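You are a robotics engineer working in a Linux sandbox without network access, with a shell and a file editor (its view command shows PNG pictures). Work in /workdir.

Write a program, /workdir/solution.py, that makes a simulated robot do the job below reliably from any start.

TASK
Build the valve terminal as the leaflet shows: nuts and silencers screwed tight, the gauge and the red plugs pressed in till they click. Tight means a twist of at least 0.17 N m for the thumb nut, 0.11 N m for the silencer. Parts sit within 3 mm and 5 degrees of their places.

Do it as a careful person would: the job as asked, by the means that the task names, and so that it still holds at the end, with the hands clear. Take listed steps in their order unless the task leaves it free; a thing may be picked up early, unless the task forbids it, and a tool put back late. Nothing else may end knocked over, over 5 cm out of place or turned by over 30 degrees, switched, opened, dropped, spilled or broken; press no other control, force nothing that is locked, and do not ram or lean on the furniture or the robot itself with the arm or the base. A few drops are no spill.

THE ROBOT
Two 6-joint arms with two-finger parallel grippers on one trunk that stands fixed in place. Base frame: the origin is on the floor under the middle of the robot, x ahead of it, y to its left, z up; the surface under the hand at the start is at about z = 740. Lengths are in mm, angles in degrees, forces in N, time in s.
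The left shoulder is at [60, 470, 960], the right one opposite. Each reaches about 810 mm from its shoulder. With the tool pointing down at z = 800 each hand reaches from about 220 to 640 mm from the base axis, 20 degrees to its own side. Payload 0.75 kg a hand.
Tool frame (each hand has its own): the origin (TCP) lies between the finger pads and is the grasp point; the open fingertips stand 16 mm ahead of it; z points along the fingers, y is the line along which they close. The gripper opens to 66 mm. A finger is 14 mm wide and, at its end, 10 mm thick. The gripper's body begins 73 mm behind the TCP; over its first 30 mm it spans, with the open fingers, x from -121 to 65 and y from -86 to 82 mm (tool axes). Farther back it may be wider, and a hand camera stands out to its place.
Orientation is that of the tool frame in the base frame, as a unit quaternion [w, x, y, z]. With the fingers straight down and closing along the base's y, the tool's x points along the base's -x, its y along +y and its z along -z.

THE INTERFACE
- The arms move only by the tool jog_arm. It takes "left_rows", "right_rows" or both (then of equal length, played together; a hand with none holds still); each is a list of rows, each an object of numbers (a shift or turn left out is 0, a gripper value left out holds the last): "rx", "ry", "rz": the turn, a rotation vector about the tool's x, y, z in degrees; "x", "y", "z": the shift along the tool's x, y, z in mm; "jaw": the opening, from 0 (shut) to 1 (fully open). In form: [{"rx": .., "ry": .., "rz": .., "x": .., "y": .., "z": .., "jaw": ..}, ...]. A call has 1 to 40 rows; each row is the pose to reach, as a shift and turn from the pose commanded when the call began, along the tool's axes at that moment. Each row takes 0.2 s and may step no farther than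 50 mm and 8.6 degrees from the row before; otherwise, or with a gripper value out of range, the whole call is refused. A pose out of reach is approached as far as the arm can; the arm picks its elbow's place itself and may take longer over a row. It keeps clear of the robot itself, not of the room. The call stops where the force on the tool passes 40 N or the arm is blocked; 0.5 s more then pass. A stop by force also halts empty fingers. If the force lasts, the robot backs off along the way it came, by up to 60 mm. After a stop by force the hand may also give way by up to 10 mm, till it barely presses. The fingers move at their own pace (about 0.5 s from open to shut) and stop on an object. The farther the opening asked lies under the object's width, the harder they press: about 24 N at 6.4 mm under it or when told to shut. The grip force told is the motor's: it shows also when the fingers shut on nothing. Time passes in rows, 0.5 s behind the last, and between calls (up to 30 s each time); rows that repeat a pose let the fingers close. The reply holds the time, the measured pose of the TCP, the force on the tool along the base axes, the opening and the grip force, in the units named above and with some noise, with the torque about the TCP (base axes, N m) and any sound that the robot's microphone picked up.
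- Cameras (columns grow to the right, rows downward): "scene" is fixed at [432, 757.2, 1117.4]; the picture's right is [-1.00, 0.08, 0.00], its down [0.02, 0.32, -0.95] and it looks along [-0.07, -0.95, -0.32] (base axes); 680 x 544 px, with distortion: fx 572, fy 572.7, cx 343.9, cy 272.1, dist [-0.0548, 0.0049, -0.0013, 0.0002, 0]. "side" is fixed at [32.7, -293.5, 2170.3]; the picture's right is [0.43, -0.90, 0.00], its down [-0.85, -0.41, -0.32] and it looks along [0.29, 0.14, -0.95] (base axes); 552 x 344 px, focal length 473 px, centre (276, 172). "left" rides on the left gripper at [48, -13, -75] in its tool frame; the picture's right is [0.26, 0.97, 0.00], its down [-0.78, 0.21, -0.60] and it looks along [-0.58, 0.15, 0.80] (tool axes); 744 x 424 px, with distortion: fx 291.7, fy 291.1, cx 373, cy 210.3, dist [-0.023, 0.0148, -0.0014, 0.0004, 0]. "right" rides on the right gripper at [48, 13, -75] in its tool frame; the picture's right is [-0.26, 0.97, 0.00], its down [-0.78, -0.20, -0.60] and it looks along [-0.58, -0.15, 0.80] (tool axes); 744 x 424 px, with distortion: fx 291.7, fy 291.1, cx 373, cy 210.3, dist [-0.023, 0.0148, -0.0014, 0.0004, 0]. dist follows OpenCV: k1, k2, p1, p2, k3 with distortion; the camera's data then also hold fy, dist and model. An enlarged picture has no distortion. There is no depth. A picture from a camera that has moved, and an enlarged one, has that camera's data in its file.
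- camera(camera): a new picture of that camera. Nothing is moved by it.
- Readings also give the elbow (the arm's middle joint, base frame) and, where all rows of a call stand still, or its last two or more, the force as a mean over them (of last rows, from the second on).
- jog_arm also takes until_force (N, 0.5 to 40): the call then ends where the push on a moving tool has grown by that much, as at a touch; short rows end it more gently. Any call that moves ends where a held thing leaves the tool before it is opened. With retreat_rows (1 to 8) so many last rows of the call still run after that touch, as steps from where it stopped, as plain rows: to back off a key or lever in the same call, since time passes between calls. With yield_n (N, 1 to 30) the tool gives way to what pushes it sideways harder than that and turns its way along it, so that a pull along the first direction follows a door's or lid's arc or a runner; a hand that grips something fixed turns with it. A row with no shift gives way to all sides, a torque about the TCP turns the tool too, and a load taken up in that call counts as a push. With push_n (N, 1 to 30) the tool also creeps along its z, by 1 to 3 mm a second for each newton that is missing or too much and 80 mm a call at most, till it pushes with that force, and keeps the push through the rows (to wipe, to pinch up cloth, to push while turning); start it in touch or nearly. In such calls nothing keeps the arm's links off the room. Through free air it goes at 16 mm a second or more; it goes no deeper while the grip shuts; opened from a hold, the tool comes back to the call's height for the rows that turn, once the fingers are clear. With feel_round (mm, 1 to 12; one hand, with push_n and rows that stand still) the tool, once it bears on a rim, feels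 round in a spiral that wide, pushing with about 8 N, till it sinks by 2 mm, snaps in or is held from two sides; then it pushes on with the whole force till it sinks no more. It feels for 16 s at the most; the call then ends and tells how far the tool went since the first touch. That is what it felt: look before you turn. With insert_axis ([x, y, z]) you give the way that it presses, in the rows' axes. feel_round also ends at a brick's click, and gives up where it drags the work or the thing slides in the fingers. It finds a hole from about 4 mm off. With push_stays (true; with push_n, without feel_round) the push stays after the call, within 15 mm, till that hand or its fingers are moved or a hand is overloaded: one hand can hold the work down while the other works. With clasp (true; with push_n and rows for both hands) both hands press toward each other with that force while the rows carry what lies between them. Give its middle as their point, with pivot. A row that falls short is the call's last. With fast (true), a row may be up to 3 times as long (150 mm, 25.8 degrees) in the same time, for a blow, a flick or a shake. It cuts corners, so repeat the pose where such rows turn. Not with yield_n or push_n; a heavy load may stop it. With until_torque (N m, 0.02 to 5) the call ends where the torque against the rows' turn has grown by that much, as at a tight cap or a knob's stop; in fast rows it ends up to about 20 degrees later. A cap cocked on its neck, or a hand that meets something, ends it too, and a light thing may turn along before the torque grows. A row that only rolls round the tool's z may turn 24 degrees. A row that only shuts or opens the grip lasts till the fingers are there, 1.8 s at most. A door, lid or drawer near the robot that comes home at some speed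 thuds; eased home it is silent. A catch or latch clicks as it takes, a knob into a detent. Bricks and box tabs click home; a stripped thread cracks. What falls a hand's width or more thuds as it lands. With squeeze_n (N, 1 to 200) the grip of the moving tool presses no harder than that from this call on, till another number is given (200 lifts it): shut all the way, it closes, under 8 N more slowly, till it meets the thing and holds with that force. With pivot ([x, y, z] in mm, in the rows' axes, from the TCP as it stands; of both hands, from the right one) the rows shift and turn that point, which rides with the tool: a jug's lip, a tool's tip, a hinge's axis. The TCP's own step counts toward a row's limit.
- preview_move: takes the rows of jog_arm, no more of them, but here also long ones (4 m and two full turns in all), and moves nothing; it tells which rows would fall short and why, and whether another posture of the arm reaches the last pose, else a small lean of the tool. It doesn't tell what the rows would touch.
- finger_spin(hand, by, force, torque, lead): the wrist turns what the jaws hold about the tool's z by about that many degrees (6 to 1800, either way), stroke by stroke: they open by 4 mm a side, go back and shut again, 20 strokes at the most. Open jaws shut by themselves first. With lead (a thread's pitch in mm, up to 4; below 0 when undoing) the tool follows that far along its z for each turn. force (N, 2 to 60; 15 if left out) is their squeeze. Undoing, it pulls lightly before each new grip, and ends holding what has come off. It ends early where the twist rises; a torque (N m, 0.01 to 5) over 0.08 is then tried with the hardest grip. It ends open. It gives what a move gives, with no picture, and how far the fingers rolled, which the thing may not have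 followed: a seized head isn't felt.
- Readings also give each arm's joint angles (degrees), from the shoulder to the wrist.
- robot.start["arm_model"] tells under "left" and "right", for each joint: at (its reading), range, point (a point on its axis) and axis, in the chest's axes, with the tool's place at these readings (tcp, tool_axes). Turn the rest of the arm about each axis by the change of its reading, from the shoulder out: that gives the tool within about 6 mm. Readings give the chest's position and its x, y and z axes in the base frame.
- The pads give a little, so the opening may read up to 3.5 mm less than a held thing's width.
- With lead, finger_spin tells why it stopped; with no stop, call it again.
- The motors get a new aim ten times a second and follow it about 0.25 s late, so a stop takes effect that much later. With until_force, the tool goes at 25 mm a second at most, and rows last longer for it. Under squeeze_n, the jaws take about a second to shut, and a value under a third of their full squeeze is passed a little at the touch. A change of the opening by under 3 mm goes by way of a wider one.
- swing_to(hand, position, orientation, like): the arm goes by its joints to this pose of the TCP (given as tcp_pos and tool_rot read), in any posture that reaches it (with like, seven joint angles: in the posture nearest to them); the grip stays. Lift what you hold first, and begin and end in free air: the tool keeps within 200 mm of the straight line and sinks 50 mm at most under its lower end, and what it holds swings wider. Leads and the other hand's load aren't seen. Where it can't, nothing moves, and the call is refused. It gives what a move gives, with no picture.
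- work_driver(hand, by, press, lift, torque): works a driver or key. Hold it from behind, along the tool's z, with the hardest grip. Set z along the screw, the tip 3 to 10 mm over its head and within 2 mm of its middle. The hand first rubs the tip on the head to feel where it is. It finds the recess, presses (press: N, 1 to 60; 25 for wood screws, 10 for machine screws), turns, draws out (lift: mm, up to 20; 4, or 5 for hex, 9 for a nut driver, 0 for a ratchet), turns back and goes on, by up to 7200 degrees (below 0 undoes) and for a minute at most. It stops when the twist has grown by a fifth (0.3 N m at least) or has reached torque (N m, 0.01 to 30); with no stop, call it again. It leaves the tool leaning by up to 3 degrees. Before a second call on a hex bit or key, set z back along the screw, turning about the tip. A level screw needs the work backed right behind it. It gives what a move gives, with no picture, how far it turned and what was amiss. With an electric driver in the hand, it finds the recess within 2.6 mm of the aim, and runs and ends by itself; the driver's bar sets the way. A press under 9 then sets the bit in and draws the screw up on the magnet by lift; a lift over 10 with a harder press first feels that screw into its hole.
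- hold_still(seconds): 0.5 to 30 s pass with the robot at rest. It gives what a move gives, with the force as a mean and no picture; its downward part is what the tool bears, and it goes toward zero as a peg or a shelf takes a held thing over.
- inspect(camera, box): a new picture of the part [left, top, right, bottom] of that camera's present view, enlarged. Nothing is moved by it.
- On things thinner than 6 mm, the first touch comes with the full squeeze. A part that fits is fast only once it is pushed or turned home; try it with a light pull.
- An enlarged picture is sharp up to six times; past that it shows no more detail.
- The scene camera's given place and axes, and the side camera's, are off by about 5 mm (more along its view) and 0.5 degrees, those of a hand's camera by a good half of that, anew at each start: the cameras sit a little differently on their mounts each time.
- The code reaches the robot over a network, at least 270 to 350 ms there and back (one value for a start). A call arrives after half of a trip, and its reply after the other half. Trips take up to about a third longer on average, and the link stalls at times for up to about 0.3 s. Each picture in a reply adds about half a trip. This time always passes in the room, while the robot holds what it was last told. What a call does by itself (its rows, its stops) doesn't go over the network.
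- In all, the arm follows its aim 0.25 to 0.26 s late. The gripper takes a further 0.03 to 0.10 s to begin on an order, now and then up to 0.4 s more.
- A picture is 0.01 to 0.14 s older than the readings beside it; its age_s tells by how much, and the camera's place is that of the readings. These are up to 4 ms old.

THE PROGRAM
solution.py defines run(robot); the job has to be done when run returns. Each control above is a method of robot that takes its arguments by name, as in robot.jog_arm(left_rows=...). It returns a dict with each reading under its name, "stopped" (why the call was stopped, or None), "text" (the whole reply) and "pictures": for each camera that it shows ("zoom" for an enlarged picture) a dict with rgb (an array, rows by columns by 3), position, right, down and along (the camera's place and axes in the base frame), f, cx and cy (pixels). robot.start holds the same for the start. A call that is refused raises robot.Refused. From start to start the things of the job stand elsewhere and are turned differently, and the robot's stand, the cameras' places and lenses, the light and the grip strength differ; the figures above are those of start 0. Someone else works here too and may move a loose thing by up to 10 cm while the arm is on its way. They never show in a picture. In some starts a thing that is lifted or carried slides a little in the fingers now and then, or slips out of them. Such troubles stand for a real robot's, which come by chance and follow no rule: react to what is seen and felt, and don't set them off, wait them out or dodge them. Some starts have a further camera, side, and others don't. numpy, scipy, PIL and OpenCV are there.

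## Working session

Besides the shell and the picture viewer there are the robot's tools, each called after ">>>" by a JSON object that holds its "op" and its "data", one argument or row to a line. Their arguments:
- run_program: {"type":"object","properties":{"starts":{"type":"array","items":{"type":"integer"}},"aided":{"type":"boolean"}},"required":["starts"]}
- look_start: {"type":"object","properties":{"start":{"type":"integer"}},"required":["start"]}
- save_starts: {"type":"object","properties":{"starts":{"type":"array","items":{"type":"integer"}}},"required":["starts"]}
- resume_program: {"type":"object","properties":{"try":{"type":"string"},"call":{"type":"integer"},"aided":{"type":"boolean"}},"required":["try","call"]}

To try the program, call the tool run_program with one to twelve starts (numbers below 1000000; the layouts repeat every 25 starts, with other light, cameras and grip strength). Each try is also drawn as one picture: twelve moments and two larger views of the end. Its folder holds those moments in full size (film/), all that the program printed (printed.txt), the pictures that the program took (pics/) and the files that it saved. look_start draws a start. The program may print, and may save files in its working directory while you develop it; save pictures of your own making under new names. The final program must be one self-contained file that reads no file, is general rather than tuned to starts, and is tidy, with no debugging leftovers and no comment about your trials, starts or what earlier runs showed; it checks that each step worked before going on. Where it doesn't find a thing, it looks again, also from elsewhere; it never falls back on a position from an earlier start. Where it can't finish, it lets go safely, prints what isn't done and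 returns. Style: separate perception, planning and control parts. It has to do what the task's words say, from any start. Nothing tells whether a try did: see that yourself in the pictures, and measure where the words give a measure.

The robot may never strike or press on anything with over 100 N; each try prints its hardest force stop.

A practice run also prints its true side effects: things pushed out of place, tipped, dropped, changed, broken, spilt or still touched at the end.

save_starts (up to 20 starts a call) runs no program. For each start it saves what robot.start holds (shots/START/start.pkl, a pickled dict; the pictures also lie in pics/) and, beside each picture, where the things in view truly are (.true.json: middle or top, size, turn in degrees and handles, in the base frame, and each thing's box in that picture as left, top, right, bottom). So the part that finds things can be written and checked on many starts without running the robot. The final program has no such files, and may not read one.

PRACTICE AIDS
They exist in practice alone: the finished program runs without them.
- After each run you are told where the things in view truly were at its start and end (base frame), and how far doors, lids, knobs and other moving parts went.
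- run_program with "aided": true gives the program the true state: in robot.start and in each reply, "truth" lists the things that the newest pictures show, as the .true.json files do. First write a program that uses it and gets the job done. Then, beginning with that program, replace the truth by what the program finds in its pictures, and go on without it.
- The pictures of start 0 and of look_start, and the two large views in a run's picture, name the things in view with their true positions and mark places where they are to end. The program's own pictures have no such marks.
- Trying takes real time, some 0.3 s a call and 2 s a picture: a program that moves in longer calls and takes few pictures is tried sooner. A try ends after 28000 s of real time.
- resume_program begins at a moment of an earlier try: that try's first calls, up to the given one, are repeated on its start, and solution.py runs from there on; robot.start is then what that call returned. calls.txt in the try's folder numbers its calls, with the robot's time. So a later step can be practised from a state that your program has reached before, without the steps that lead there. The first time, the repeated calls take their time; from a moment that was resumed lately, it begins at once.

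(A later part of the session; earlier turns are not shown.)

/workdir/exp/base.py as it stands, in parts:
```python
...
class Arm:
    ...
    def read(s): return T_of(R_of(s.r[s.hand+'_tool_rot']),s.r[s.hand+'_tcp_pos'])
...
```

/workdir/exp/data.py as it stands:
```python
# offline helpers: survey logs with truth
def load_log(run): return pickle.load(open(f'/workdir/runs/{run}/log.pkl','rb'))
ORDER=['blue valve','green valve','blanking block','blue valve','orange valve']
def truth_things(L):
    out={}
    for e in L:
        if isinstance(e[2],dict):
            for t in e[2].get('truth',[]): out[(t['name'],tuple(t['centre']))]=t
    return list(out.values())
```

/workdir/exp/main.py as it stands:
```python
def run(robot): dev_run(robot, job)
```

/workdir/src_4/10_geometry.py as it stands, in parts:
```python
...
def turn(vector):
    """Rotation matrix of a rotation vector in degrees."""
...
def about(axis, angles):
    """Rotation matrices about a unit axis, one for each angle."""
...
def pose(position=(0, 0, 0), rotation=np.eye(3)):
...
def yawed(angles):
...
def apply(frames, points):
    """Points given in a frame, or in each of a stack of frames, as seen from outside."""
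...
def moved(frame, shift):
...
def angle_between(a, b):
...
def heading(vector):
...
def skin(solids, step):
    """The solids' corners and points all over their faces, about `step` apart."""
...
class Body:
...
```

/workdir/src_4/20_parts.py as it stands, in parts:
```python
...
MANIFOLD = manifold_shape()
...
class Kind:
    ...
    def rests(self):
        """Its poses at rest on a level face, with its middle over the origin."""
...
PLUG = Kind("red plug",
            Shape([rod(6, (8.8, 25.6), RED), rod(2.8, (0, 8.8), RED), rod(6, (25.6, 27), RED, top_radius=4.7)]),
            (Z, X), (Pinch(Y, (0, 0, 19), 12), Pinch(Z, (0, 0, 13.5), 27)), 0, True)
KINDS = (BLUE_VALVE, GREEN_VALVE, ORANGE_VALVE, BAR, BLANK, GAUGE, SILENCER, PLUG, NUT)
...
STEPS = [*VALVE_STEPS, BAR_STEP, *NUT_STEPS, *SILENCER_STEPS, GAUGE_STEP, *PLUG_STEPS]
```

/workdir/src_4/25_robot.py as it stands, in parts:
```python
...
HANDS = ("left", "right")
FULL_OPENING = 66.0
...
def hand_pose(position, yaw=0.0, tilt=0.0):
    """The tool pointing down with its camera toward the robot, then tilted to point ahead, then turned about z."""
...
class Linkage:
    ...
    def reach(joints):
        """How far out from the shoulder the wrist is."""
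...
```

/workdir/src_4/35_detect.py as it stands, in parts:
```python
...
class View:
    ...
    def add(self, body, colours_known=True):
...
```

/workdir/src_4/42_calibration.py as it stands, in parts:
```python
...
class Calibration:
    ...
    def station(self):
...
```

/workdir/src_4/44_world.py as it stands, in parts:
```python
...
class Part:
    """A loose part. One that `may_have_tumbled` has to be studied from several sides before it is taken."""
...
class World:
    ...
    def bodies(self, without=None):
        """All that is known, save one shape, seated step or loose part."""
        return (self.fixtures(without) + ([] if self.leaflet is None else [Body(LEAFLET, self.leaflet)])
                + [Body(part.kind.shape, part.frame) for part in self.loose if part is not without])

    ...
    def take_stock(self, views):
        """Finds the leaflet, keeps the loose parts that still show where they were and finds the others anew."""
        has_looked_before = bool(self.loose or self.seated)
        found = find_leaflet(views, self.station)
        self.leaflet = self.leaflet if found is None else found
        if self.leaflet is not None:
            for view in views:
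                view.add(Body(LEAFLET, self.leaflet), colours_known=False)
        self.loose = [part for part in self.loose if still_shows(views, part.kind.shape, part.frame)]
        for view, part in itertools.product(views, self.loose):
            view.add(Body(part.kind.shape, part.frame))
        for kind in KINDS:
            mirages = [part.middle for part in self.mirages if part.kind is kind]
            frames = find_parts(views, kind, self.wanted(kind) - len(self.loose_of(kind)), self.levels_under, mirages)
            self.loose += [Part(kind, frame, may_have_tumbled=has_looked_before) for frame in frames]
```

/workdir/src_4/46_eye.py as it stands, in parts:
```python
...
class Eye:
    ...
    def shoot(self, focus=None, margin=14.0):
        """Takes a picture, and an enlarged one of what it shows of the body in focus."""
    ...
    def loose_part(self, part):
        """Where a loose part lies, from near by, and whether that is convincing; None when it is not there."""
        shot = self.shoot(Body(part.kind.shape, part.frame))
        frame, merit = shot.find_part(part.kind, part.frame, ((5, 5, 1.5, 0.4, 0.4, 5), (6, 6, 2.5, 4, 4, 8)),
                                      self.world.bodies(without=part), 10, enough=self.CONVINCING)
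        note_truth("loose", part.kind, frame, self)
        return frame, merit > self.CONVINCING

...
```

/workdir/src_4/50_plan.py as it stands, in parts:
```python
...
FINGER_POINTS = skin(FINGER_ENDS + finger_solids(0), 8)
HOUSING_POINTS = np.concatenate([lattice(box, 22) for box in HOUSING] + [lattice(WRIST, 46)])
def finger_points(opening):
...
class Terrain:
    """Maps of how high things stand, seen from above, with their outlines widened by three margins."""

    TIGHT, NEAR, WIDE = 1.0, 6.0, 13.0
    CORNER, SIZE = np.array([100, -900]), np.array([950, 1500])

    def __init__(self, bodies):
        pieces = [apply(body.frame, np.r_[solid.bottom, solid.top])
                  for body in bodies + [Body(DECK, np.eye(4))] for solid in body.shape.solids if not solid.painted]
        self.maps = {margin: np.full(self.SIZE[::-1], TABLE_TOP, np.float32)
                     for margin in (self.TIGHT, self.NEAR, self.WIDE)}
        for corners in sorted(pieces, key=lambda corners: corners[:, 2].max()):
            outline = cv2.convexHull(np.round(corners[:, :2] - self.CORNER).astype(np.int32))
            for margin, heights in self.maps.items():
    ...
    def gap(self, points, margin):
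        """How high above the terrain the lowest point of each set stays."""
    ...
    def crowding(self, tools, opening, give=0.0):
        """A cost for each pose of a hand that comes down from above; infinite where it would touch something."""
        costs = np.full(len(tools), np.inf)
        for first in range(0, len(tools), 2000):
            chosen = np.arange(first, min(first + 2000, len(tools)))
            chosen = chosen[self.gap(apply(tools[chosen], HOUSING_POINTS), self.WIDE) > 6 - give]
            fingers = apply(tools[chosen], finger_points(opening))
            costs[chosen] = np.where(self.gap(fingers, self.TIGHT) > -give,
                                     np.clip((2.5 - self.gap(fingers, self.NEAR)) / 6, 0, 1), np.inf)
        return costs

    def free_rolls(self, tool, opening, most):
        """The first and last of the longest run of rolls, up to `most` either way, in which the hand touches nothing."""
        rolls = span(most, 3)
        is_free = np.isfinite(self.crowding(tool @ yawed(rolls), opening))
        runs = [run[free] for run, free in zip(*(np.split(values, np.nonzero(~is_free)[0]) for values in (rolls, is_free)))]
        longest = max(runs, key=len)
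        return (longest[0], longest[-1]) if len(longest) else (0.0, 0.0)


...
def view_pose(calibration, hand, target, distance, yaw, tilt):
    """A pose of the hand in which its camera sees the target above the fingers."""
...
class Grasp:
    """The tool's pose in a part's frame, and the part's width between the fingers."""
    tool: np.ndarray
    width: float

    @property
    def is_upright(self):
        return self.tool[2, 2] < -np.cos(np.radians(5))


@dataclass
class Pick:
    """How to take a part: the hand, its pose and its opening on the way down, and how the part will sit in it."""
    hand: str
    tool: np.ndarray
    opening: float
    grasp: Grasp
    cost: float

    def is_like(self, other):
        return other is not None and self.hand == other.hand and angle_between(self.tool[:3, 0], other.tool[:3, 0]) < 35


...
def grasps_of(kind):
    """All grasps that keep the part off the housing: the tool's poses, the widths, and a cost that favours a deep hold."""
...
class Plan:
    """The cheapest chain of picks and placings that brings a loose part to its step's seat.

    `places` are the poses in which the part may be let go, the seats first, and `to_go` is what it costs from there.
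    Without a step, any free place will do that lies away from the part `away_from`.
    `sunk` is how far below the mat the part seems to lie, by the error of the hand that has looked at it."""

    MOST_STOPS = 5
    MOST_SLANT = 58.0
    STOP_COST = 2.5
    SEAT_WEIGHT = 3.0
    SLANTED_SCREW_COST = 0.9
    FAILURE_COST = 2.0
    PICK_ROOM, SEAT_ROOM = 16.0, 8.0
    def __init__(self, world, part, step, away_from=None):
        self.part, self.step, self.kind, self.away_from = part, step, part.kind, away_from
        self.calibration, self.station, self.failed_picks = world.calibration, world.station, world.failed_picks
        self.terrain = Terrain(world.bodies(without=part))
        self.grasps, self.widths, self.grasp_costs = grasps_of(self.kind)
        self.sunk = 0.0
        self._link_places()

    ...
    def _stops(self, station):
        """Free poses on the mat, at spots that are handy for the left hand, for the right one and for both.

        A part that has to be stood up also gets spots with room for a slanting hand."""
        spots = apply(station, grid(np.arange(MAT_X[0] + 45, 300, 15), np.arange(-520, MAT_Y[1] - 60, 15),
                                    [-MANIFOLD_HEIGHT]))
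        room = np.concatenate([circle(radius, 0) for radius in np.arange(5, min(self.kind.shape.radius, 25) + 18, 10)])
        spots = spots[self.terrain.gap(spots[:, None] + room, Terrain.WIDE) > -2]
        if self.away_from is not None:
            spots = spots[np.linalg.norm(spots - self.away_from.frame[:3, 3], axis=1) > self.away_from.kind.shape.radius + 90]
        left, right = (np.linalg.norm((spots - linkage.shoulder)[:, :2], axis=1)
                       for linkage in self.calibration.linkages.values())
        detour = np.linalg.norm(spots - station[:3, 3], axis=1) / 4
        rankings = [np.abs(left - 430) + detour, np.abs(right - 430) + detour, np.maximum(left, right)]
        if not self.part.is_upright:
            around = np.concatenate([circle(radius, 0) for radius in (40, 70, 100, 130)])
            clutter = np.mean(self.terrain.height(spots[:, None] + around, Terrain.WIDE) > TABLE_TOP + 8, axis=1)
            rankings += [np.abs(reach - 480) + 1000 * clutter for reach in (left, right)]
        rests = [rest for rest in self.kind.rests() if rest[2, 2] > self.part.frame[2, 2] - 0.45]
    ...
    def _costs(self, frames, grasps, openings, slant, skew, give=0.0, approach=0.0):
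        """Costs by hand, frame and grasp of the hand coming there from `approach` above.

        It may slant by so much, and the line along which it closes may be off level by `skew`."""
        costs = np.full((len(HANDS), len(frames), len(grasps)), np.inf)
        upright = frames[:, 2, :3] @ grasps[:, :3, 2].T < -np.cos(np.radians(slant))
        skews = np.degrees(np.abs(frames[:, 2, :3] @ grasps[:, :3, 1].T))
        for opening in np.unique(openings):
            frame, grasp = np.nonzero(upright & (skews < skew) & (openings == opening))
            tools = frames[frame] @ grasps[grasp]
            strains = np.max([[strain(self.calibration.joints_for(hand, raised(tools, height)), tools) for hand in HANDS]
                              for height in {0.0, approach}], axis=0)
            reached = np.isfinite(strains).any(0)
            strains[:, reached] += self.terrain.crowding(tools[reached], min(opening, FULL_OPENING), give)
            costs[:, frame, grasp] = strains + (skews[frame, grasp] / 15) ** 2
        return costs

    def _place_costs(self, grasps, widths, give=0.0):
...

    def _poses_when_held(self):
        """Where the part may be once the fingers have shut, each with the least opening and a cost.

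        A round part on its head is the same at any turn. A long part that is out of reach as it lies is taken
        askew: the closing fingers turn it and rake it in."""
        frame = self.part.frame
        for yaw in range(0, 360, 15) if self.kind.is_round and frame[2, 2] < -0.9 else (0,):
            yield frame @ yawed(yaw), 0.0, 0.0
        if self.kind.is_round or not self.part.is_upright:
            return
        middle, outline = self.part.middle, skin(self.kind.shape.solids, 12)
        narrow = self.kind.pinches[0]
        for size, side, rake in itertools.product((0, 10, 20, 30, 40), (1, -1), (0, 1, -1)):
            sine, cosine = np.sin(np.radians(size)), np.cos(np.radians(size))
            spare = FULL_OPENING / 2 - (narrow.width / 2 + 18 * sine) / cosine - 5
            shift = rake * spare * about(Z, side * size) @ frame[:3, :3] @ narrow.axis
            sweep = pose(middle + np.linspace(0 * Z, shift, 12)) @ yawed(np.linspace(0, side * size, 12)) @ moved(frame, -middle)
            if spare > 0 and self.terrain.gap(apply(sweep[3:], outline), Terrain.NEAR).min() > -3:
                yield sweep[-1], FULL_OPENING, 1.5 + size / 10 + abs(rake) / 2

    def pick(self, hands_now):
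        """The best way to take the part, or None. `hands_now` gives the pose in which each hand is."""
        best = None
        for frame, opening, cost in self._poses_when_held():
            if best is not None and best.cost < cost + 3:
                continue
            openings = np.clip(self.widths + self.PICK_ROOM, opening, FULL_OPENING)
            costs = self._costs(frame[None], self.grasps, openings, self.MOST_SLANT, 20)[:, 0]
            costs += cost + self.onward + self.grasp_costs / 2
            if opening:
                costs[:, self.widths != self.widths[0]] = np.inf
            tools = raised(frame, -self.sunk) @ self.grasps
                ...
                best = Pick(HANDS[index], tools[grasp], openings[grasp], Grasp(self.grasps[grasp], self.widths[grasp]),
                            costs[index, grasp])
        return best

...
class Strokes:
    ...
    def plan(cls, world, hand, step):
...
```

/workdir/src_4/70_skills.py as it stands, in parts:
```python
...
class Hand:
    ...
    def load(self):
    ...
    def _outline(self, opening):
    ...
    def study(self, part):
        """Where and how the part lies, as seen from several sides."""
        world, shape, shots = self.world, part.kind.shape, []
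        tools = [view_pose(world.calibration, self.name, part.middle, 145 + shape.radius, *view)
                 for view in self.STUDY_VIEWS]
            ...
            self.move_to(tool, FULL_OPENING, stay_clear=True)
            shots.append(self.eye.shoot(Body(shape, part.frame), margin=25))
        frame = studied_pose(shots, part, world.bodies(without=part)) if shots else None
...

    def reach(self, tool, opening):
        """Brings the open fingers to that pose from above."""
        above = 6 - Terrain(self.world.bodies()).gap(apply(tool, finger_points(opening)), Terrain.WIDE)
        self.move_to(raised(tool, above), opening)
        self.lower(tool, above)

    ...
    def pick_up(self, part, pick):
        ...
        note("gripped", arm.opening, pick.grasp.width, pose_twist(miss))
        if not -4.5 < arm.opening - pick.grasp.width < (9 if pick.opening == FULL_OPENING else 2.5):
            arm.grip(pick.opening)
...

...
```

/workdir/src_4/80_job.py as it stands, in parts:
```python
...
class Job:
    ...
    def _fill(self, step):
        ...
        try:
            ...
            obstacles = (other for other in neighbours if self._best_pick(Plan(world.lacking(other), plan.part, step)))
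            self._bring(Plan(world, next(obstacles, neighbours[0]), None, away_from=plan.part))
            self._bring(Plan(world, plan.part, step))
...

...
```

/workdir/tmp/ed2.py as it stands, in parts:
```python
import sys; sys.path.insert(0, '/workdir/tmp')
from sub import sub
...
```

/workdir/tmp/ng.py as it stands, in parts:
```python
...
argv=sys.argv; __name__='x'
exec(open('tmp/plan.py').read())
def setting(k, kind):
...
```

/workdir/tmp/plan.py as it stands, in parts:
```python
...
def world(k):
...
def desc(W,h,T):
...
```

```bash
cd /workdir; cat > tmp/e1.py <<'EOF'
import sys; sys.path.insert(0,'/workdir/tmp'); from sub import sub
sub('50','''    TIGHT, NEAR, WIDE = 1.0, 6.0, 13.0
''','''    TIGHT, NEAR, WIDE = 1.0, 6.0, 13.0
    NARROW_MISS = 5.0
''')
sub('50','''            chosen = chosen[self.gap(apply(tools[chosen], HOUSING_POINTS), self.WIDE) > 6 - give]
            fingers = apply(tools[chosen], finger_points(opening))
            costs[chosen] = np.where(self.gap(fingers, self.TIGHT) > -give,
                                     np.clip((2.5 - self.gap(fingers, self.NEAR)) / 6, 0, 1), np.inf)
        return costs
''','''            chosen = chosen[self.gap(apply(tools[chosen], HOUSING_POINTS), self.NEAR) > 3 - give]
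            housing, fingers = (apply(tools[chosen], points) for points in (HOUSING_POINTS, finger_points(opening)))
            costs[chosen] = (np.where(self.gap(fingers, self.TIGHT) > -give, 0, np.inf)
                             + np.clip((2.5 - self.gap(fingers, self.NEAR)) / 6, 0, 1)
                             + self.NARROW_MISS * (self.gap(housing, self.WIDE) < 6 - give))
        return costs

    def brushing(self, tools, opening):
        """A cost for each pose in which the fingers come near enough to things to topple them by a slight error."""
        fingers = apply(tools, finger_points(opening))
        return (self.gap(fingers, self.WIDE) < -3) + 3.0 * (self.gap(fingers, self.NEAR) < -3)
''')
sub('50','''        is_free = np.isfinite(self.crowding(tool @ yawed(rolls), opening))
''','''        is_free = self.crowding(tool @ yawed(rolls), opening) < self.NARROW_MISS
''')
sub('50','''    grasp: Grasp
    cost: float

''','''    grasp: Grasp
    cost: float
    is_askew: bool

''')
sub('50','''    Without a step, any free place will do that lies away from the part `away_from`.
''','''    Without a step, any free place will do that lies away from the body `away_from`.
''')
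sub('50','''        self.terrain = Terrain(world.bodies(without=part))
        self.grasps,''','''        self.terrain = Terrain(world.bodies(without=part))
        self.others = Terrain([other.body for other in world.loose if other is not part])
        self.grasps,''')
sub('50','''            spots = spots[np.linalg.norm(spots - self.away_from.frame[:3, 3], axis=1) > self.away_from.kind.shape.radius + 90]
''','''            outline = apply(self.away_from.frame, skin(self.away_from.shape.solids, 25))
            spots = spots[np.linalg.norm((spots[:, None] - outline)[..., :2], axis=2).min(1) > 90]
''')
sub('50','''            strains[:, reached] += self.terrain.crowding(tools[reached], min(opening, FULL_OPENING), give)
''','''            strains[:, reached] += self.terrain.crowding(tools[reached], min(opening, FULL_OPENING), give)
            clear = np.isfinite(strains).any(0)
            strains[:, clear] += self.others.brushing(tools[clear], min(opening, FULL_OPENING))
''')
old=open('/workdir/src/50_plan.py').read()
a=old.index('    def _poses_when_held(self):'); b=old.index('    def pick(self, hands_now)')
sub('50',old[a:b],'''    def _poses_when_held(self):
        """Where the part may be once the fingers have shut, each with the least opening and a cost.

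        A round part on its head is the same at any turn. A part that can't well be taken as it lies is taken
        askew: the closing fingers turn it, and rake in one that stands out of reach."""
        frame, is_upright = self.part.frame, self.part.is_upright
        for yaw in range(0, 360, 15) if self.kind.is_round and frame[2, 2] < -0.9 else (0,):
            yield frame @ yawed(yaw), 0.0, 0.0
        if self.kind.is_round and abs(frame[2, 2]) > 0.9:
            return
        middle, outline, narrow = self.part.middle, skin(self.kind.shape.solids, 12), self.kind.pinches[0]
        sizes, rakes = ((0, 10, 20, 30, 40), (0, 1, -1)) if is_upright else ((10, 20, 30, 40), (0,))
        for size, side, rake in itertools.product(sizes, (1, -1), rakes):
            sine, cosine = np.sin(np.radians(size)), np.cos(np.radians(size))
            needed = (narrow.width + (36 if is_upright else 14) * sine) / cosine + 10
            shift = rake * (FULL_OPENING - needed) / 2 * about(Z, side * size) @ frame[:3, :3] @ narrow.axis
            sweep = pose(middle + np.linspace(0 * Z, shift, 12)) @ yawed(np.linspace(0, side * size, 12)) @ moved(frame, -middle)
            margin = Terrain.NEAR if is_upright else Terrain.TIGHT
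            if needed < FULL_OPENING and self.terrain.gap(apply(sweep[3:], outline), margin).min() > -3:
                opening, cost = (FULL_OPENING, 1.5) if is_upright else (needed + 4, 3.0)
                yield sweep[-1], opening, cost + size / 10 + abs(rake) / 2

''')
sub('50','''                            costs[index, grasp])''','''                            costs[index, grasp], is_askew=bool(opening))''')
sub('70','''(9 if pick.opening == FULL_OPENING else 2.5)''','''(9 if pick.is_askew else 2.5)''')
sub('70','''        above = 6 - Terrain(self.world.bodies()).gap(apply(tool, finger_points(opening)), Terrain.WIDE)
''','''        above = 6 - Terrain(self.world.bodies()).gap(apply(tool, self._outline(opening)), Terrain.WIDE)
''')
sub('44','''    @property
    def outline(self):''','''    @property
    def body(self):
        return Body(self.kind.shape, self.frame)

    @property
    def outline(self):''')
sub('44','''[Body(part.kind.shape, part.frame) for part in self.loose if part is not without]''','''[part.body for part in self.loose if part is not without]''')
sub('44','''view.add(Body(part.kind.shape, part.frame))''','''view.add(part.body)''')
sub('46','''self.shoot(Body(part.kind.shape, part.frame))''','''self.shoot(part.body)''')
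sub('70','''        world, shape, shots = self.world, part.kind.shape, []
        tools = [view_pose(world.calibration, self.name, part.middle, 145 + shape.radius, *view)''','''        world, shots = self.world, []
        tools = [view_pose(world.calibration, self.name, part.middle, 145 + part.kind.shape.radius, *view)''')
sub('70','''self.eye.shoot(Body(shape, part.frame), margin=25)''','''self.eye.shoot(part.body, margin=25)''')
sub('80','''away_from=plan.part))''','''away_from=plan.part.body))''')
EOF
python3 tmp/e1.py; cp tmp/ng_7.pkl tmp/ng_7_old.pkl; cp tmp/ng_8.pkl tmp/ng_8_old.pkl
cat > tmp/ng3.py <<'EOF'
import sys
argv=sys.argv; __name__='x'
src=open('tmp/ng.py').read().split("if argv[0]")[0]
exec(src)
kind=KINDS[int(argv[1])]; out=pickle.load(open('tmp/ng_%s_old.pkl'%argv[1],'rb'))
now={h:hand_pose((400,0,900)) for h in HANDS}
plans={}; n=0; ch=0; tot=0
for i,(k,f,c) in enumerate(out):
    if c is not None and i%10: continue
    key=(k,round(f[2,2],1))
    if key not in plans:
        t=time.time(); W,step=setting(k,kind); p=Part(kind,f); W.loose=[p]; plans[key]=Plan(W,p,step); print('plan %.1fs'%(time.time()-t))
    P=plans[key]; P.part=Part(kind,f); t=time.time(); pk=P.pick(now)
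    if c is None or abs(pk.cost-c)>0.05:
        print(k,'rel',(apply(f,kind.shape.middle)-P.station[:3,3]).round(),'tilt %.0f'%angle_between(f[:3,2],Z),'head %.0f'%heading(f[:,2]),c and round(c,1),pk and (round(pk.cost,1),pk.is_askew,round(pk.opening),desc(W,pk.hand,pk.tool)),'%.1fs'%(time.time()-t),flush=True)
    n+=pk is None
print('left',n)
EOF
(./py tmp/ng3.py 8 > tmp/ng2_8.txt 2>&1) & ./py tmp/ng3.py 7; wait; cat tmp/ng2_8.txt
```

```text
plan 14.3s
plan 28.0s
20 rel [ -49. -314.  -30.] tilt 90 head 50 None None 0.4s
20 rel [128.  -4. -30.] tilt 90 head 150 None None 0.1s
20 rel [131. -53. -30.] tilt 90 head -51 16.5 (np.float64(13.9), True, 36, 'R37/e48') 0.2s
20 rel [ 57. -80. -30.] tilt 90 head 113 None None 0.2s
20 rel [ -49. -307.  -30.] tilt 90 head 111 None (np.float64(15.4), True, 41, 'R37/e136') 0.3s
20 rel [ 85.  53. -30.] tilt 90 head 139 None None 0.1s
20 rel [142.  54. -30.] tilt 90 head 65 None (np.float64(19.3), True, 41, 'L37/e48') 0.1s
20 rel [ 82.  10. -30.] tilt 90 head 139 None None 0.3s
20 rel [-107. -188.  -30.] tilt 90 head 56 None (np.float64(17.9), True, 36, 'R7/e124') 0.6s
20 rel [ 56.   2. -22.] tilt 0 head 0 None None 2.3s
20 rel [128. -48. -30.] tilt 90 head 159 None (np.float64(18.7), False, 43, 'R22/e58') 0.2s
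20 rel [ 92.  45. -30.] tilt 90 head 36 None None 0.1s
20 rel [ 97.  12. -30.] tilt 90 head 164 None None 0.1s
20 rel [ 66.  82. -30.] tilt 90 head 15 None (np.float64(24.1), False, 28, 'L7/e33') 0.2s
20 rel [ 98.  45. -30.] tilt 90 head 57 None (np.float64(18.2), True, 36, 'L37/e49') 0.1s
20 rel [103.   0. -30.] tilt 90 head -176 None (np.float64(18.7), False, 28, 'R14/e37') 0.1s
20 rel [-11. 117. -16.] tilt 0 head 0 None None 0.1s
20 rel [139.  78. -30.] tilt 90 head 53 None (np.float64(19.7), True, 41, 'L37/e46') 0.1s
20 rel [214. 190. -30.] tilt 90 head 147 16.3 (np.float64(15.6), True, 29, 'L37/e68') 0.2s
20 rel [ 93.  17. -30.] tilt 90 head 41 None None 0.1s
20 rel [ 112. -273.  -30.] tilt 90 head 156 None (np.float64(18.0), True, 41, 'R0/e79') 0.4s
plan 26.5s
12 rel [110. -16. -30.] tilt 90 head 124 None (np.float64(16.9), True, 29, 'R14/e37') 0.2s
plan 13.8s
12 rel [ 75.  89. -30.] tilt 90 head -57 None (np.float64(24.5), True, 41, 'L37/e49') 0.1s
12 rel [120.  77. -30.] tilt 90 head 66 None (np.float64(17.8), True, 36, 'L52/e54') 0.1s
12 rel [ 95.  67. -30.] tilt 90 head 171 None None 0.1s
12 rel [207. -50. -30.] tilt 90 head -93 15.0 (np.float64(12.4), True, 29, 'R52/e54') 0.1s
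12 rel [ 66. 138. -30.] tilt 90 head 14 None (np.float64(19.6), True, 32, 'L7/e42') 0.2s
12 rel [  32. -268.  -30.] tilt 90 head -131 None (np.float64(15.5), True, 41, 'R37/e109') 0.3s
12 rel [-44. 127. -24.] tilt 90 head -55 None (np.float64(20.3), True, 36, 'L7/e73') 0.3s
12 rel [ 91.  11. -30.] tilt 90 head -53 None (np.float64(14.6), True, 29, 'R37/e40') 0.1s
12 rel [ 57.  -5. -30.] tilt 90 head 43 None (np.float64(18.5), True, 41, 'R0/e50') 0.1s
12 rel [ -11. -213.  -16.] tilt 0 head 0 None None 0.1s
12 rel [ 84. 128. -30.] tilt 90 head 137 None (np.float64(15.4), True, 32, 'L37/e80') 0.2s
12 rel [ 91.  90. -30.] tilt 90 head -15 None None 0.1s
plan 22.0s
4 rel [ -49. -382.  -30.] tilt 90 head 118 None (np.float64(17.9), True, 41, 'R0/e139') 0.3s
plan 9.4s
4 rel [ -52. -352.  -30.] tilt 90 head -55 None None 0.3s
4 rel [265. -56. -30.] tilt 90 head 156 None (np.float64(13.5), True, 32, 'R52/e53') 0.1s
4 rel [  20. -275.  -30.] tilt 90 head -145 None None 0.2s
4 rel [ 165. -336.  -30.] tilt 90 head -156 None (np.float64(14.9), True, 32, 'R0/e85') 0.3s
4 rel [ -45. -219.  -16.] tilt 0 head 0 None None 0.1s
4 rel [ 61.  40. -30.] tilt 90 head -110 None None 0.1s
4 rel [  48. -268.  -30.] tilt 90 head -112 None (np.float64(13.7), True, 32, 'R37/e117') 0.2s
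4 rel [  -1. -216.  -24.] tilt 90 head -167 None None 0.3s
4 rel [273. -76. -30.] tilt 90 head 144 None (np.float64(14.2), True, 36, 'R52/e55') 0.1s
4 rel [ 85.  64. -30.] tilt 90 head 3 None (np.float64(18.8), False, 28, 'L7/e42') 0.1s
4 rel [163.   2. -30.] tilt 90 head -64 13.6 (np.float64(13.2), True, 32, 'R37/e47') 0.1s
left 18
```

```bash
cd /workdir; cat tmp/ng2_8.txt; sed -n '/^def apply/,/^$/p;/^def skin/,/^$/p;/^def lattice/,/^$/p' src/10*.py; cat > tmp/prof.py <<'EOF'
import sys
argv=sys.argv; __name__='x'
exec(open('tmp/ng.py').read().split("if argv[0]")[0])
import cProfile,pstats
print(len(FINGER_POINTS),len(HOUSING_POINTS))
kind=PLUG; W,step=setting(20,kind); p=Part(kind,pose((520,100,740))@kind.rests()[1]); W.loose=[p]
grasps_of(kind)
cProfile.run('Plan(W,p,step)','tmp/prof.out'); pstats.Stats('tmp/prof.out').sort_stats('cumtime').print_stats(14)
EOF
./py tmp/prof.py | cut -c1-150
```

```text
def apply(frames, points):
    """Points given in a frame, or in each of a stack of frames, as seen from outside."""
    points = np.asarray(points, float) @ np.swapaxes(frames[..., :3, :3], -1, -2)
    return points + (frames[:3, 3] if frames.ndim == 2 else frames[:, None, :3, 3])

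def skin(solids, step):
    """The solids' corners and points all over their faces, about `step` apart."""
    def between(first, last):
        return np.linspace(first, last, int(np.linalg.norm(last - first, axis=-1).max() * 2 / step) + 2).reshape(-1, 3)

def lattice(box, step):
    """Points in rows and columns over a block's sides and top, at most `step` apart."""
    low, high = box.bottom[0], box.top[2]
    points = grid(*(np.linspace(first, last, int((last - first) / step) + 2) for first, last in zip(low, high)))
    return points[np.isclose(points[:, :2], low[:2]).any(1) | np.isclose(points, high).any(1)]

391 220
Tue Dec 22 02:41:49 2026    tmp/prof.out

         25635 function calls in 22.551 seconds

   Ordered by: cumulative time
   List reduced from 192 to 14 due to restriction <14>

   ncalls  tottime  percall  cumtime  percall filename:lineno(function)
        1    0.000    0.000   22.551   22.551 {built-in method builtins.exec}
        1    0.001    0.001   22.551   22.551 <string>:1(<module>)
        1    0.000    0.000   22.550   22.550 <string>:1709(__init__)
        1    0.088    0.088   22.465   22.465 <string>:1726(_link_places)
        1    0.015    0.015   22.303   22.303 <string>:1792(_place_costs)
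        2    0.325    0.162   22.288   11.144 <string>:1773(_costs)
        4    0.044    0.011   11.465    2.866 <string>:1585(crowding)
      369    1.358    0.004   10.717    0.029 <string>:1577(gap)
      388   10.419    0.027   10.425    0.027 <string>:56(apply)
        4    0.005    0.001    9.751    2.438 <string>:1597(brushing)
      380    3.819    0.010    9.005    0.024 <string>:1572(height)
     1140    2.362    0.002    5.185    0.005 <string>:1573(<genexpr>)
      270    0.023    0.000    3.361    0.012 <string>:1591(<genexpr>)
```

```bash
cd /workdir; cat > tmp/t1.py <<'EOF'
import numpy as np,time
f=np.random.rand(2000,4,4); p=np.random.rand(391,3)
def a1(frames,points):
    points = np.asarray(points, float) @ np.swapaxes(frames[..., :3, :3], -1, -2)
    return points + frames[:, None, :3, 3]
def a2(frames,points):
    return np.swapaxes(np.tensordot(frames[:, :3], np.c_[points, np.ones(len(points))], (2, 1)), 1, 2)
M=np.random.rand(1500,950).astype(np.float32)
def h(points):
    x, y = (np.clip(points[..., axis] + 0.5, 0, 900).astype(int) for axis in (0, 1))
    return np.min(points[...,2]-M[y, x],axis=-1)
for fn in (a1,a2):
    t=time.time()
    for i in range(20): q=fn(f,p)
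    t1=time.time()
    for i in range(20): h(q)
    print((t1-t)/20,(time.time()-t1)/20)
print(np.abs(a1(f,p)-a2(f,p)).max())
EOF
./py tmp/t1.py; cat py; cat tmp/ng2_8.txt; head -30 src/10*.py
```

```text
0.033229267597198485 0.026236510276794432
0.006963503360748291 0.02199552059173584
4.440892098500626e-16
#!/bin/bash
cd /workdir; PYTHONPATH=$PYTHONPATH:/workdir exec python3 "$@"
import contextlib
import copy
import functools
import itertools
from dataclasses import dataclass

import cv2
import numpy as np
from scipy.ndimage import maximum_filter1d, uniform_filter1d
from scipy.optimize import nnls
from scipy.spatial.transform import Rotation


# ======================================================================================
# Geometry: poses are 4 x 4 matrices; lengths in mm, angles in degrees
# ======================================================================================

X, Y, Z = np.eye(3)


def turn(vector):
    """Rotation matrix of a rotation vector in degrees."""
    return cv2.Rodrigues(np.radians(np.asarray(vector, float)))[0]


def turn_vector(rotation):
    return np.degrees(Rotation.from_matrix(rotation).as_rotvec())


def about(axis, angles):
```

```bash
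cd /workdir; cat > tmp/e2.py <<'EOF'
import sys; sys.path.insert(0,'/workdir/tmp'); from sub import sub
sub('10','''    points = np.asarray(points, float) @ np.swapaxes(frames[..., :3, :3], -1, -2)
    return points + (frames[:3, 3] if frames.ndim == 2 else frames[:, None, :3, 3])
''','''    if frames.ndim == 2:
        return np.asarray(points, float) @ frames[:3, :3].T + frames[:3, 3]
    points = np.atleast_2d(points)
    return np.swapaxes(np.tensordot(frames[:, :3], np.c_[points, np.ones(len(points))], (2, 1)), 1, 2)
''')
old=open('/workdir/src/50_plan.py').read()
a=old.index('        costs = np.full(len(tools), np.inf)\n        for first'); b=old.index('    def free_rolls')
sub('50',old[a:b],'''        housing = apply(tools, HOUSING_POINTS)
        costs = np.where(self.gap(housing, self.NEAR) > 3 - give,
                         self.NARROW_MISS * (self.gap(housing, self.WIDE) < 6 - give), np.inf)
        chosen = np.isfinite(costs)
        fingers = apply(tools[chosen], finger_points(opening))
        costs[chosen] += np.where(self.gap(fingers, self.TIGHT) > -give,
                                  np.clip((2.5 - self.gap(fingers, self.NEAR)) / 6, 0, 1), np.inf)
        return costs

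    def brushing(self, tools, opening):
        """A cost for each pose in which the fingers come near enough to things to topple them by a slight error."""
        fingers = apply(tools, finger_points(opening)[::3])
        return (self.gap(fingers, self.WIDE) < -3) + 3.0 * (self.gap(fingers, self.NEAR) < -3)

''')
sub('50','''            reached = np.isfinite(strains).any(0)
            strains[:, reached] += self.terrain.crowding(tools[reached], min(opening, FULL_OPENING), give)
            clear = np.isfinite(strains).any(0)
            strains[:, clear] += self.others.brushing(tools[clear], min(opening, FULL_OPENING))
''','''            reached, opening = np.nonzero(np.isfinite(strains).any(0))[0], min(opening, FULL_OPENING)
            for chosen in np.array_split(reached, len(reached) // 1000 + 1):
                strains[:, chosen] += (self.terrain.crowding(tools[chosen], opening, give)
                                       + self.others.brushing(tools[chosen], opening))
''')
sub('50','''else ((10, 20, 30, 40), (0,))''','''else (range(5, 55, 5), (0,))''')
EOF
python3 tmp/e2.py; ./py tmp/prof.py | cut -c1-150 | head -18;  (./py tmp/ng3.py 8 > tmp/ng2_8.txt 2>&1) & ./py tmp/ng3.py 7 | grep -v "True\|False"; wait; cat tmp/ng2_8.txt
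```

```text
391 220
Tue Dec 22 02:43:02 2026    tmp/prof.out

         78641 function calls in 9.285 seconds

   Ordered by: cumulative time
   List reduced from 206 to 14 due to restriction <14>

   ncalls  tottime  percall  cumtime  percall filename:lineno(function)
        1    0.000    0.000    9.285    9.285 {built-in method builtins.exec}
        1    0.001    0.001    9.285    9.285 <string>:1(<module>)
        1    0.000    0.000    9.284    9.284 <string>:1710(__init__)
        1    0.091    0.091    9.199    9.199 <string>:1727(_link_places)
        1    0.009    0.009    9.040    9.040 <string>:1793(_place_costs)
        2    0.305    0.153    9.031    4.515 <string>:1774(_costs)
     1075    0.840    0.001    6.926    0.006 <string>:1579(gap)
      179    0.057    0.000    6.423    0.036 <string>:1587(crowding)
     1086    3.372    0.003    5.809    0.005 <string>:1574(height)
plan 9.0s
plan 17.1s
20 rel [ 82.  10. -30.] tilt 90 head 139 None None 0.7s
20 rel [ 56.   2. -22.] tilt 0 head 0 None None 0.1s
20 rel [ 97.  12. -30.] tilt 90 head 164 None None 0.5s
20 rel [-11. 117. -16.] tilt 0 head 0 None None 0.2s
plan 20.2s
plan 11.6s
12 rel [ 95.  67. -30.] tilt 90 head 171 None None 0.5s
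12 rel [ -11. -213.  -16.] tilt 0 head 0 None None 0.1s
12 rel [ 91.  90. -30.] tilt 90 head -15 None None 0.4s
plan 17.0s
plan 7.9s
4 rel [  20. -275.  -30.] tilt 90 head -145 None None 1.3s
4 rel [ -45. -219.  -16.] tilt 0 head 0 None None 0.2s
4 rel [ 61.  40. -30.] tilt 90 head -110 None None 0.9s
4 rel [  -1. -216.  -24.] tilt 90 head -167 None None 0.7s
left 11
plan 11.3s
plan 36.3s
plan 23.1s
plan 19.2s
20 rel [128.  -4. -24.] tilt 90 head 150 None (np.float64(24.9), True, 66, 'R14/e30') 0.2s
20 rel [ 85.  53. -24.] tilt 90 head 139 None None 0.5s
20 rel [142.  54. -24.] tilt 90 head 65 None (np.float64(15.6), True, 58, 'L37/e47') 0.4s
20 rel [ 82.  10. -25.] tilt 56 head 139 None (np.float64(15.8), True, 66, 'R12/e39') 0.4s
20 rel [-107. -188.  -25.] tilt 56 head 56 None (np.float64(10.8), True, 43, 'R12/e114') 0.7s
20 rel [ 56.   2. -27.] tilt 0 head 0 None None 0.1s
20 rel [ 92.  45. -25.] tilt 56 head 36 None (np.float64(17.8), True, 63, 'L40/e45') 0.2s
20 rel [207. 168. -24.] tilt 90 head 96 13.4 (np.float64(12.8), True, 43, 'L37/e51') 0.4s
plan 17.4s
plan 19.0s
12 rel [  34. -273.  -24.] tilt 90 head -67 None (np.float64(11.3), True, 41, 'R22/e103') 1.5s
plan 12.1s
12 rel [ 98.  95. -24.] tilt 90 head 57 None (np.float64(14.4), True, 50, 'L37/e47') 0.6s
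12 rel [103.  50. -24.] tilt 90 head -176 17.8 (np.float64(11.9), True, 40, 'R14/e38') 0.5s
12 rel [ 93.  67. -25.] tilt 56 head 41 None (np.float64(17.8), True, 66, 'L41/e47') 0.3s
plan 20.4s
12 rel [ 95.  67. -24.] tilt 90 head 171 None (np.float64(19.4), True, 50, 'R14/e37') 0.2s
12 rel [  32. -268.  -24.] tilt 90 head -131 15.3 (np.float64(12.0), True, 45, 'R14/e113') 0.4s
12 rel [-44. 127. -19.] tilt 56 head -55 None (np.float64(13.5), True, 54, 'L11/e78') 0.3s
plan 4.5s
plan 9.2s
plan 7.8s
4 rel [224. -31. -25.] tilt 56 head 85 None (np.float64(12.8), True, 43, 'R34/e45') 0.2s
plan 17.0s
4 rel [ -53. -375.  -24.] tilt 90 head 32 None (np.float64(10.9), True, 41, 'R14/e126') 0.5s
4 rel [ 117. -268.  -25.] tilt 56 head -137 None (np.float64(10.0), True, 41, 'R21/e113') 0.3s
left 2
```

```bash
cd /workdir; cat > tmp/early.py <<'EOF'
import sys
argv=sys.argv; __name__='x'
exec(open('tmp/plan.py').read())
now={h:hand_pose((400,0,900)) for h in HANDS}
for k in map(int,argv[1:]):
    W=world(k); out=apply(W.station,skin(MANIFOLD.solids[:2],10))
    for p in W.loose:
        d=np.linalg.norm((p.outline[:,None]-out)[...,:2],axis=2).min()
        if d>70 or p.kind in KINDS[:3]: continue
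        step=[st for st in STEPS if st.kind is p.kind][-1]; r=[]; t=time.time()
        for seated,loose in (({},W.loose),({},[p]),(dict.fromkeys(STEPS[:STEPS.index(step)],0.0),[p])):
            w=copy.copy(W); w.seated=seated; w.loose=loose
            pk=Plan(w,p,None).pick(now); r.append(pk and (round(float(pk.cost),1),desc(W,pk.hand,pk.tool)+'~'*pk.is_askew))
        print(k,p.kind.name,'d %.0f'%d,(p.middle-W.station[:3,3]).round(),p.is_upright,r,'%.0fs'%(time.time()-t),flush=True)
EOF
./py tmp/early.py $(seq 0 2 24) > tmp/early0.txt & ./py tmp/early.py $(seq 1 2 24) > tmp/early1.txt; wait; cat tmp/early0.txt tmp/early1.txt | sort -n
```

```text
Still running in the background as job /tmp/bash_jobs.1000/5bb8311d82b4 (pid 8548).
```

```bash
cd /workdir; cat tmp/early0.txt tmp/early1.txt | sort -n; top -bn1 | head -12
```

```text
0 clamp bar d 68 [139.  66. -31.] True [(2.6, 'R22/e50'), (2.6, 'R22/e50'), (2.6, 'R22/e50')] 1s
0 gauge d 32 [ 91. -89. -19.] True [(0.0, 'R0/e80'), (0.0, 'R0/e80'), (0.0, 'R0/e80')] 34s
0 silencer d 39 [  89. -231.  -14.] True [(0.0, 'R0/e100'), (0.0, 'R0/e100'), (0.0, 'R0/e100')] 30s
0 thumb nut d 64 [ 118. -167.  -27.] True [(0.0, 'R0/e85'), (0.0, 'R0/e85'), (0.0, 'R0/e85')] 34s
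1 red plug d 32 [ 80. -33. -22.] True [(0.5, 'R15/e63'), (0.5, 'R15/e63'), (0.8, 'R7/e50')] 28s
1 red plug d 58 [ 101. -257.  -22.] True [(0.0, 'R0/e81'), (0.0, 'R0/e81'), (0.0, 'R0/e81')] 26s
1 silencer d 31 [  83. -211.  -14.] True [(0.0, 'R0/e80'), (0.0, 'R0/e80'), (0.0, 'R0/e80')] 30s
1 thumb nut d 20 [-121.  -61.  -27.] True [(0.0, 'R0/e97'), (0.0, 'R0/e97'), (0.0, 'R0/e97')] 33s
1 thumb nut d 58 [ -75. -304.  -27.] True [(0.0, 'R0/e128'), (0.0, 'R0/e128'), (0.0, 'R0/e128')] 26s
2 gauge d 33 [ -88. -284.  -19.] True [(0.0, 'R0/e129'), (0.0, 'R0/e129'), (0.0, 'R0/e129')] 33s
2 thumb nut d 30 [ 84.  -9. -27.] True [(0.9, 'R22/e67'), (0.9, 'R22/e67'), (2.0, 'R7/e39')] 27s
2 thumb nut d 67 [ 121. -157.  -27.] True [(0.3, 'R7/e68'), (0.3, 'R7/e68'), (0.3, 'R7/e68')] 27s
3 red plug d 6 [-102.  -42.  -22.] True [(0.2, 'R0/e89'), (0.2, 'R0/e89'), (0.2, 'R0/e89')] 28s
3 silencer d 27 [ -93. -269.  -14.] True [(0.0, 'R0/e128'), (0.0, 'R0/e128'), (0.0, 'R0/e128')] 26s
3 thumb nut d 36 [  90. -170.  -27.] True [(0.0, 'R0/e71'), (0.0, 'R0/e71'), (0.0, 'R0/e71')] 29s
4 silencer d 39 [  83. -255.  -14.] True [(0.1, 'R0/e99'), (0.1, 'R0/e99'), (0.1, 'R0/e99')] 24s
4 thumb nut d 66 [115. 166. -27.] True [(0.2, 'L0/e61'), (0.2, 'L0/e61'), (0.2, 'L0/e61')] 30s
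5 clamp bar d 50 [152.  -1. -31.] True [(3.7, 'R0/e45~'), (3.7, 'R0/e45~'), (3.7, 'R0/e45~')] 1s
5 red plug d 11 [  14. -250.  -22.] True [(0.0, 'R0/e120'), (0.0, 'R0/e120'), (0.0, 'R0/e120')] 30s
5 silencer d 36 [  57. -274.  -14.] True [(0.2, 'R0/e112'), (0.2, 'R0/e112'), (0.2, 'R0/e112')] 23s
5 silencer d 5 [-104. -192.  -14.] True [(0.2, 'R0/e136'), (0.2, 'R0/e136'), (0.2, 'R0/e136')] 26s
5 thumb nut d 63 [ -90. -308.  -27.] True [(0.0, 'R0/e146'), (0.0, 'R0/e146'), (0.0, 'R0/e146')] 28s
6 blanking block d 50 [-114.  215.  -19.] True [(0.0, 'L0/e112'), (0.0, 'L0/e112'), (0.0, 'L0/e112')] 9s
6 silencer d 26 [  77. -182.  -14.] True [(0.0, 'R0/e77'), (0.0, 'R0/e77'), (0.0, 'R0/e77')] 27s
6 thumb nut d 32 [ 86. -58. -27.] True [(0.6, 'R15/e69'), (0.6, 'R15/e69'), (0.9, 'R7/e56')] 26s
7 blanking block d 63 [ 35. 228. -19.] True [(0.1, 'L0/e84'), (0.1, 'L0/e84'), (0.1, 'L0/e84')] 11s
7 red plug d 12 [-107. -230.  -22.] True [(0.0, 'R0/e126'), (0.0, 'R0/e126'), (0.0, 'R0/e126')] 28s
7 silencer d 16 [ -23. -258.  -14.] True [(0.2, 'R0/e113'), (0.2, 'R0/e113'), (0.2, 'R0/e113')] 28s
7 silencer d 33 [ 84. -42. -14.] True [(0.4, 'R15/e65'), (0.4, 'R15/e65'), (0.9, 'R7/e52')] 27s
7 thumb nut d 4 [-106.   75.  -27.] True [(0.0, 'L0/e78'), (0.0, 'L0/e78'), (0.0, 'L0/e78')] 30s
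8 silencer d 19 [  82. -231.  -26.] False [(0.2, 'R0/e101'), (0.2, 'R0/e101'), (0.2, 'R0/e101')] 58s
8 thumb nut d 29 [ 83. -60. -27.] True [(0.2, 'R0/e76'), (0.0, 'R0/e76'), (0.0, 'R0/e76')] 30s
9 blanking block d 9 [ 64. 104. -19.] True [(1.2, 'L7/e46'), (1.2, 'L7/e46'), (1.2, 'L7/e46')] 10s
9 gauge d 28 [ -39. -277.  -19.] True [(0.1, 'R0/e133'), (0.1, 'R0/e133'), (0.1, 'R0/e133')] 32s
9 silencer d 34 [  32. -276.  -14.] True [(0.9, 'R14/e120'), (0.9, 'R14/e120'), (0.9, 'R14/e120')] 30s
9 thumb nut d 64 [117. -80. -27.] True [(0.0, 'R0/e70'), (0.0, 'R0/e70'), (0.0, 'R0/e70')] 32s
10 blanking block d 35 [ 91.  11. -19.] True [(1.7, 'R22/e48'), (1.6, 'R22/e48'), (2.0, 'R22/e49')] 10s
10 gauge d 69 [ 127. -177.  -19.] True [(0.1, 'R7/e70'), (0.1, 'R7/e70'), (0.1, 'R7/e70')] 32s
10 red plug d 1 [ -62. -220.  -22.] False [None, None, None] 62s
11 clamp bar d 63 [160. -29. -31.] True [(9.6, 'R30/e43~'), (9.6, 'R30/e43~'), (9.6, 'R30/e43~')] 2s
12 silencer d 39 [ 90. -76. -14.] True [(0.1, 'R7/e72'), (0.1, 'R7/e71'), (0.2, 'R7/e72')] 30s
12 thumb nut d 44 [  98. -158.  -27.] True [(0.0, 'R0/e75'), (0.0, 'R0/e75'), (0.0, 'R0/e75')] 34s
top - 02:56:53 up 10:19,  0 users,  load average: 3.91, 3.70, 2.60
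Tasks: 75 total, 3 running, 72 sleep, 0 d-sleep, 0 stopped, 0 zombie
%Cpu(s): 97.8 us,  2.2 sy,  0.0 ni,  0.0 id,  0.0 wa,  0.0 hi,  0.0 si,  0.0 st 
MiB Mem :   3987.3 total,   3216.1 free,    717.0 used,    272.6 buff/cache     
MiB Swap:      0.0 total,      0.0 free,      0.0 used.   3270.3 avail Mem 

  PID USER      PR  NI    VIRT    RES    SHR S  %CPU  %MEM     TIME+ COMMAND
 8554 agent     20   0  725304 259796  54708 R 104.4   6.4   9:31.09 python3.13
 8551 agent     20   0  725176 260092  54632 R  90.2   6.4   9:31.14 python3.13
    1 root      10 -10   70348  15144   9980 S   0.0   0.4   5:49.54 process_a+
    2 root      20   0       0      0      0 S   0.0   0.0   0:00.01 kthreadd
    3 root      20   0       0      0      0 S   0.0   0.0   0:00.00 pool_work+
```

```bash
cd /workdir; kill -- -$(cat /tmp/bash_jobs.1000/5bb8311d82b4/pid); cat >> tmp/t1.py <<'EOF'
def a3(frames,points):
    return np.swapaxes(frames[:, :3] @ np.r_[points.T, np.ones((1, len(points)))], 1, 2)
for fn in (a2,a3):
    t=time.time(); c=time.process_time()
    for i in range(40): q=fn(f,p); h(q)
    print((time.time()-t)/40,(time.process_time()-c)/40)
EOF
sleep 1; ./py tmp/t1.py; ./nt 031_start185 0 99999 | grep -i "stock\|TROUBLE\|study\|studied" | cut -c1-420 | head -20; ls runs/031_start185/ runs/031_start185/pics | head -20; python3 -c "
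import pickle
L=pickle.load(open('tmp/lay.pkl','rb'))
for t in L[10][:13]:
    if 'plug' in t['name']: print(t)"
```

```text
0.026886355876922608 0.022644996643066406
0.00828772783279419 0.020847535133361815
4.440892098500626e-16
0.030023330450057985 0.05861264192500001
0.03279682993888855 0.034362754525
[42 120] stock [('blue valve', 699.0, 238.0, 763.0), ('blue valve', 547.0, 143.0, 763.0), ('green valve', 312.0, 0.0, 763.0), ('orange valve', 435.0, 171.0, 763.0), ('clamp bar', 563.0, -35.0, 745.0), ('blanking block', 515.0, -19
[57 164] studied blue valve 0.0 4934.63 0.65 [0.8, 0.82, 0.74, 0.81] 1.12
[57 164] studied blue valve 1.68 4916.58 0.64 [0.77, 0.8, 0.74, 0.75] 1.08
[57 164] truth study left blue valve [-1.52 4.44 -1.03] yaw 0.92 tilt 1.23 0 [550.0, 137.0, 763.0] 127.0
[107 252] studied blue valve 0.0 6034.24 0.78 [0.84, 0.92, 0.82, 0.89] 1.26
[107 252] studied blue valve 0.0 6034.24 0.78 [0.84, 0.92, 0.82, 0.89] 1.26
[107 252] truth study left blue valve [-3.37 4.2 -0.67] yaw -0.56 tilt 1.09 0 [428.0, 236.0, 763.0] -60.0
[169 367] studied green valve 0.0 4810.43 0.66 [0.99, 0.74, 0.8, 0.74] 1.15
[169 367] studied green valve 2.0 4791.82 0.66 [0.99, 0.74, 0.78, 0.76] 1.15
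[169 367] truth study left green valve [-0.63 2.37 -1.7] yaw 0.12 tilt 0.77 0 [312.0, -3.0, 763.0] -29.0
[226 473] studied green valve 0.0 4885.69 0.67 [0.7, 0.77, 0.8, 0.84] 1.12
[226 473] studied green valve 0.96 4906.08 0.69 [0.7, 0.76, 0.8, 0.86] 1.13
[226 473] truth study right green valve [9.2 6.55 0.77] yaw 0.2 tilt 3.21 0 [483.0, -500.0, 763.0] 179.0
[434 798] studied orange valve 0.0 5090.69 0.74 [0.81, 0.74, 0.9, 1.0] 1.24
[434 798] studied orange valve 2.84 5218.2 0.74 [0.8, 0.75, 0.9, 1.0] 1.23
[434 798] truth study left orange valve [-2.84 5.77 1.17] yaw 0.6 tilt 2.94 0 [439.0, 165.0, 763.0] 66.0
[485 907] studied orange valve 0.0 6311.35 0.84 [0.8, 0.75, 0.85, 1.0] 1.27
[485 907] studied orange valve 0.0 6311.35 0.84 [0.8, 0.75, 0.85, 1.0] 1.27
[485 907] truth study left orange valve [-2.62 4.9 -0.54] yaw 0.65 tilt 3.07 0 [340.0, 159.0, 763.0] -121.0
[536 1018] stock [('clamp bar', 563.0, -35.0, 745.0), ('blanking block', 515.0, -19.0, 757.0), ('gauge', 554.0, -206.0, 757.0), ('silencer', 665.0, -197.0, 762.0), ('silencer', 564.0, -287.0, 762.0), ('red plug', 365.0, -251.0, 75
runs/031_start185/:
calls.txt
film
film.png
log.pkl
notes.txt
pics
printed.txt
solution.py

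runs/031_start185/pics:
000_left.json
000_left.png
000_right.json
000_right.png
000_scene.json
000_scene.png
000_side.json
000_side.png
005_right.json
{'name': 'blanking plug', 'centre': [360.0, -257.0, 754.0], 'size': [12.0, 12.0, 27.0], 'yaw': 95.0, 'tilt': 90, 'foot_top_z': [745.0, 763.0], 'box': [50, 0, 70, 33]}
{'name': 'blanking plug', 'centre': [354.0, -360.0, 754.0], 'size': [12.0, 12.0, 27.0], 'yaw': -102.0, 'tilt': 0, 'foot_top_z': [740.0, 767.0]}
```

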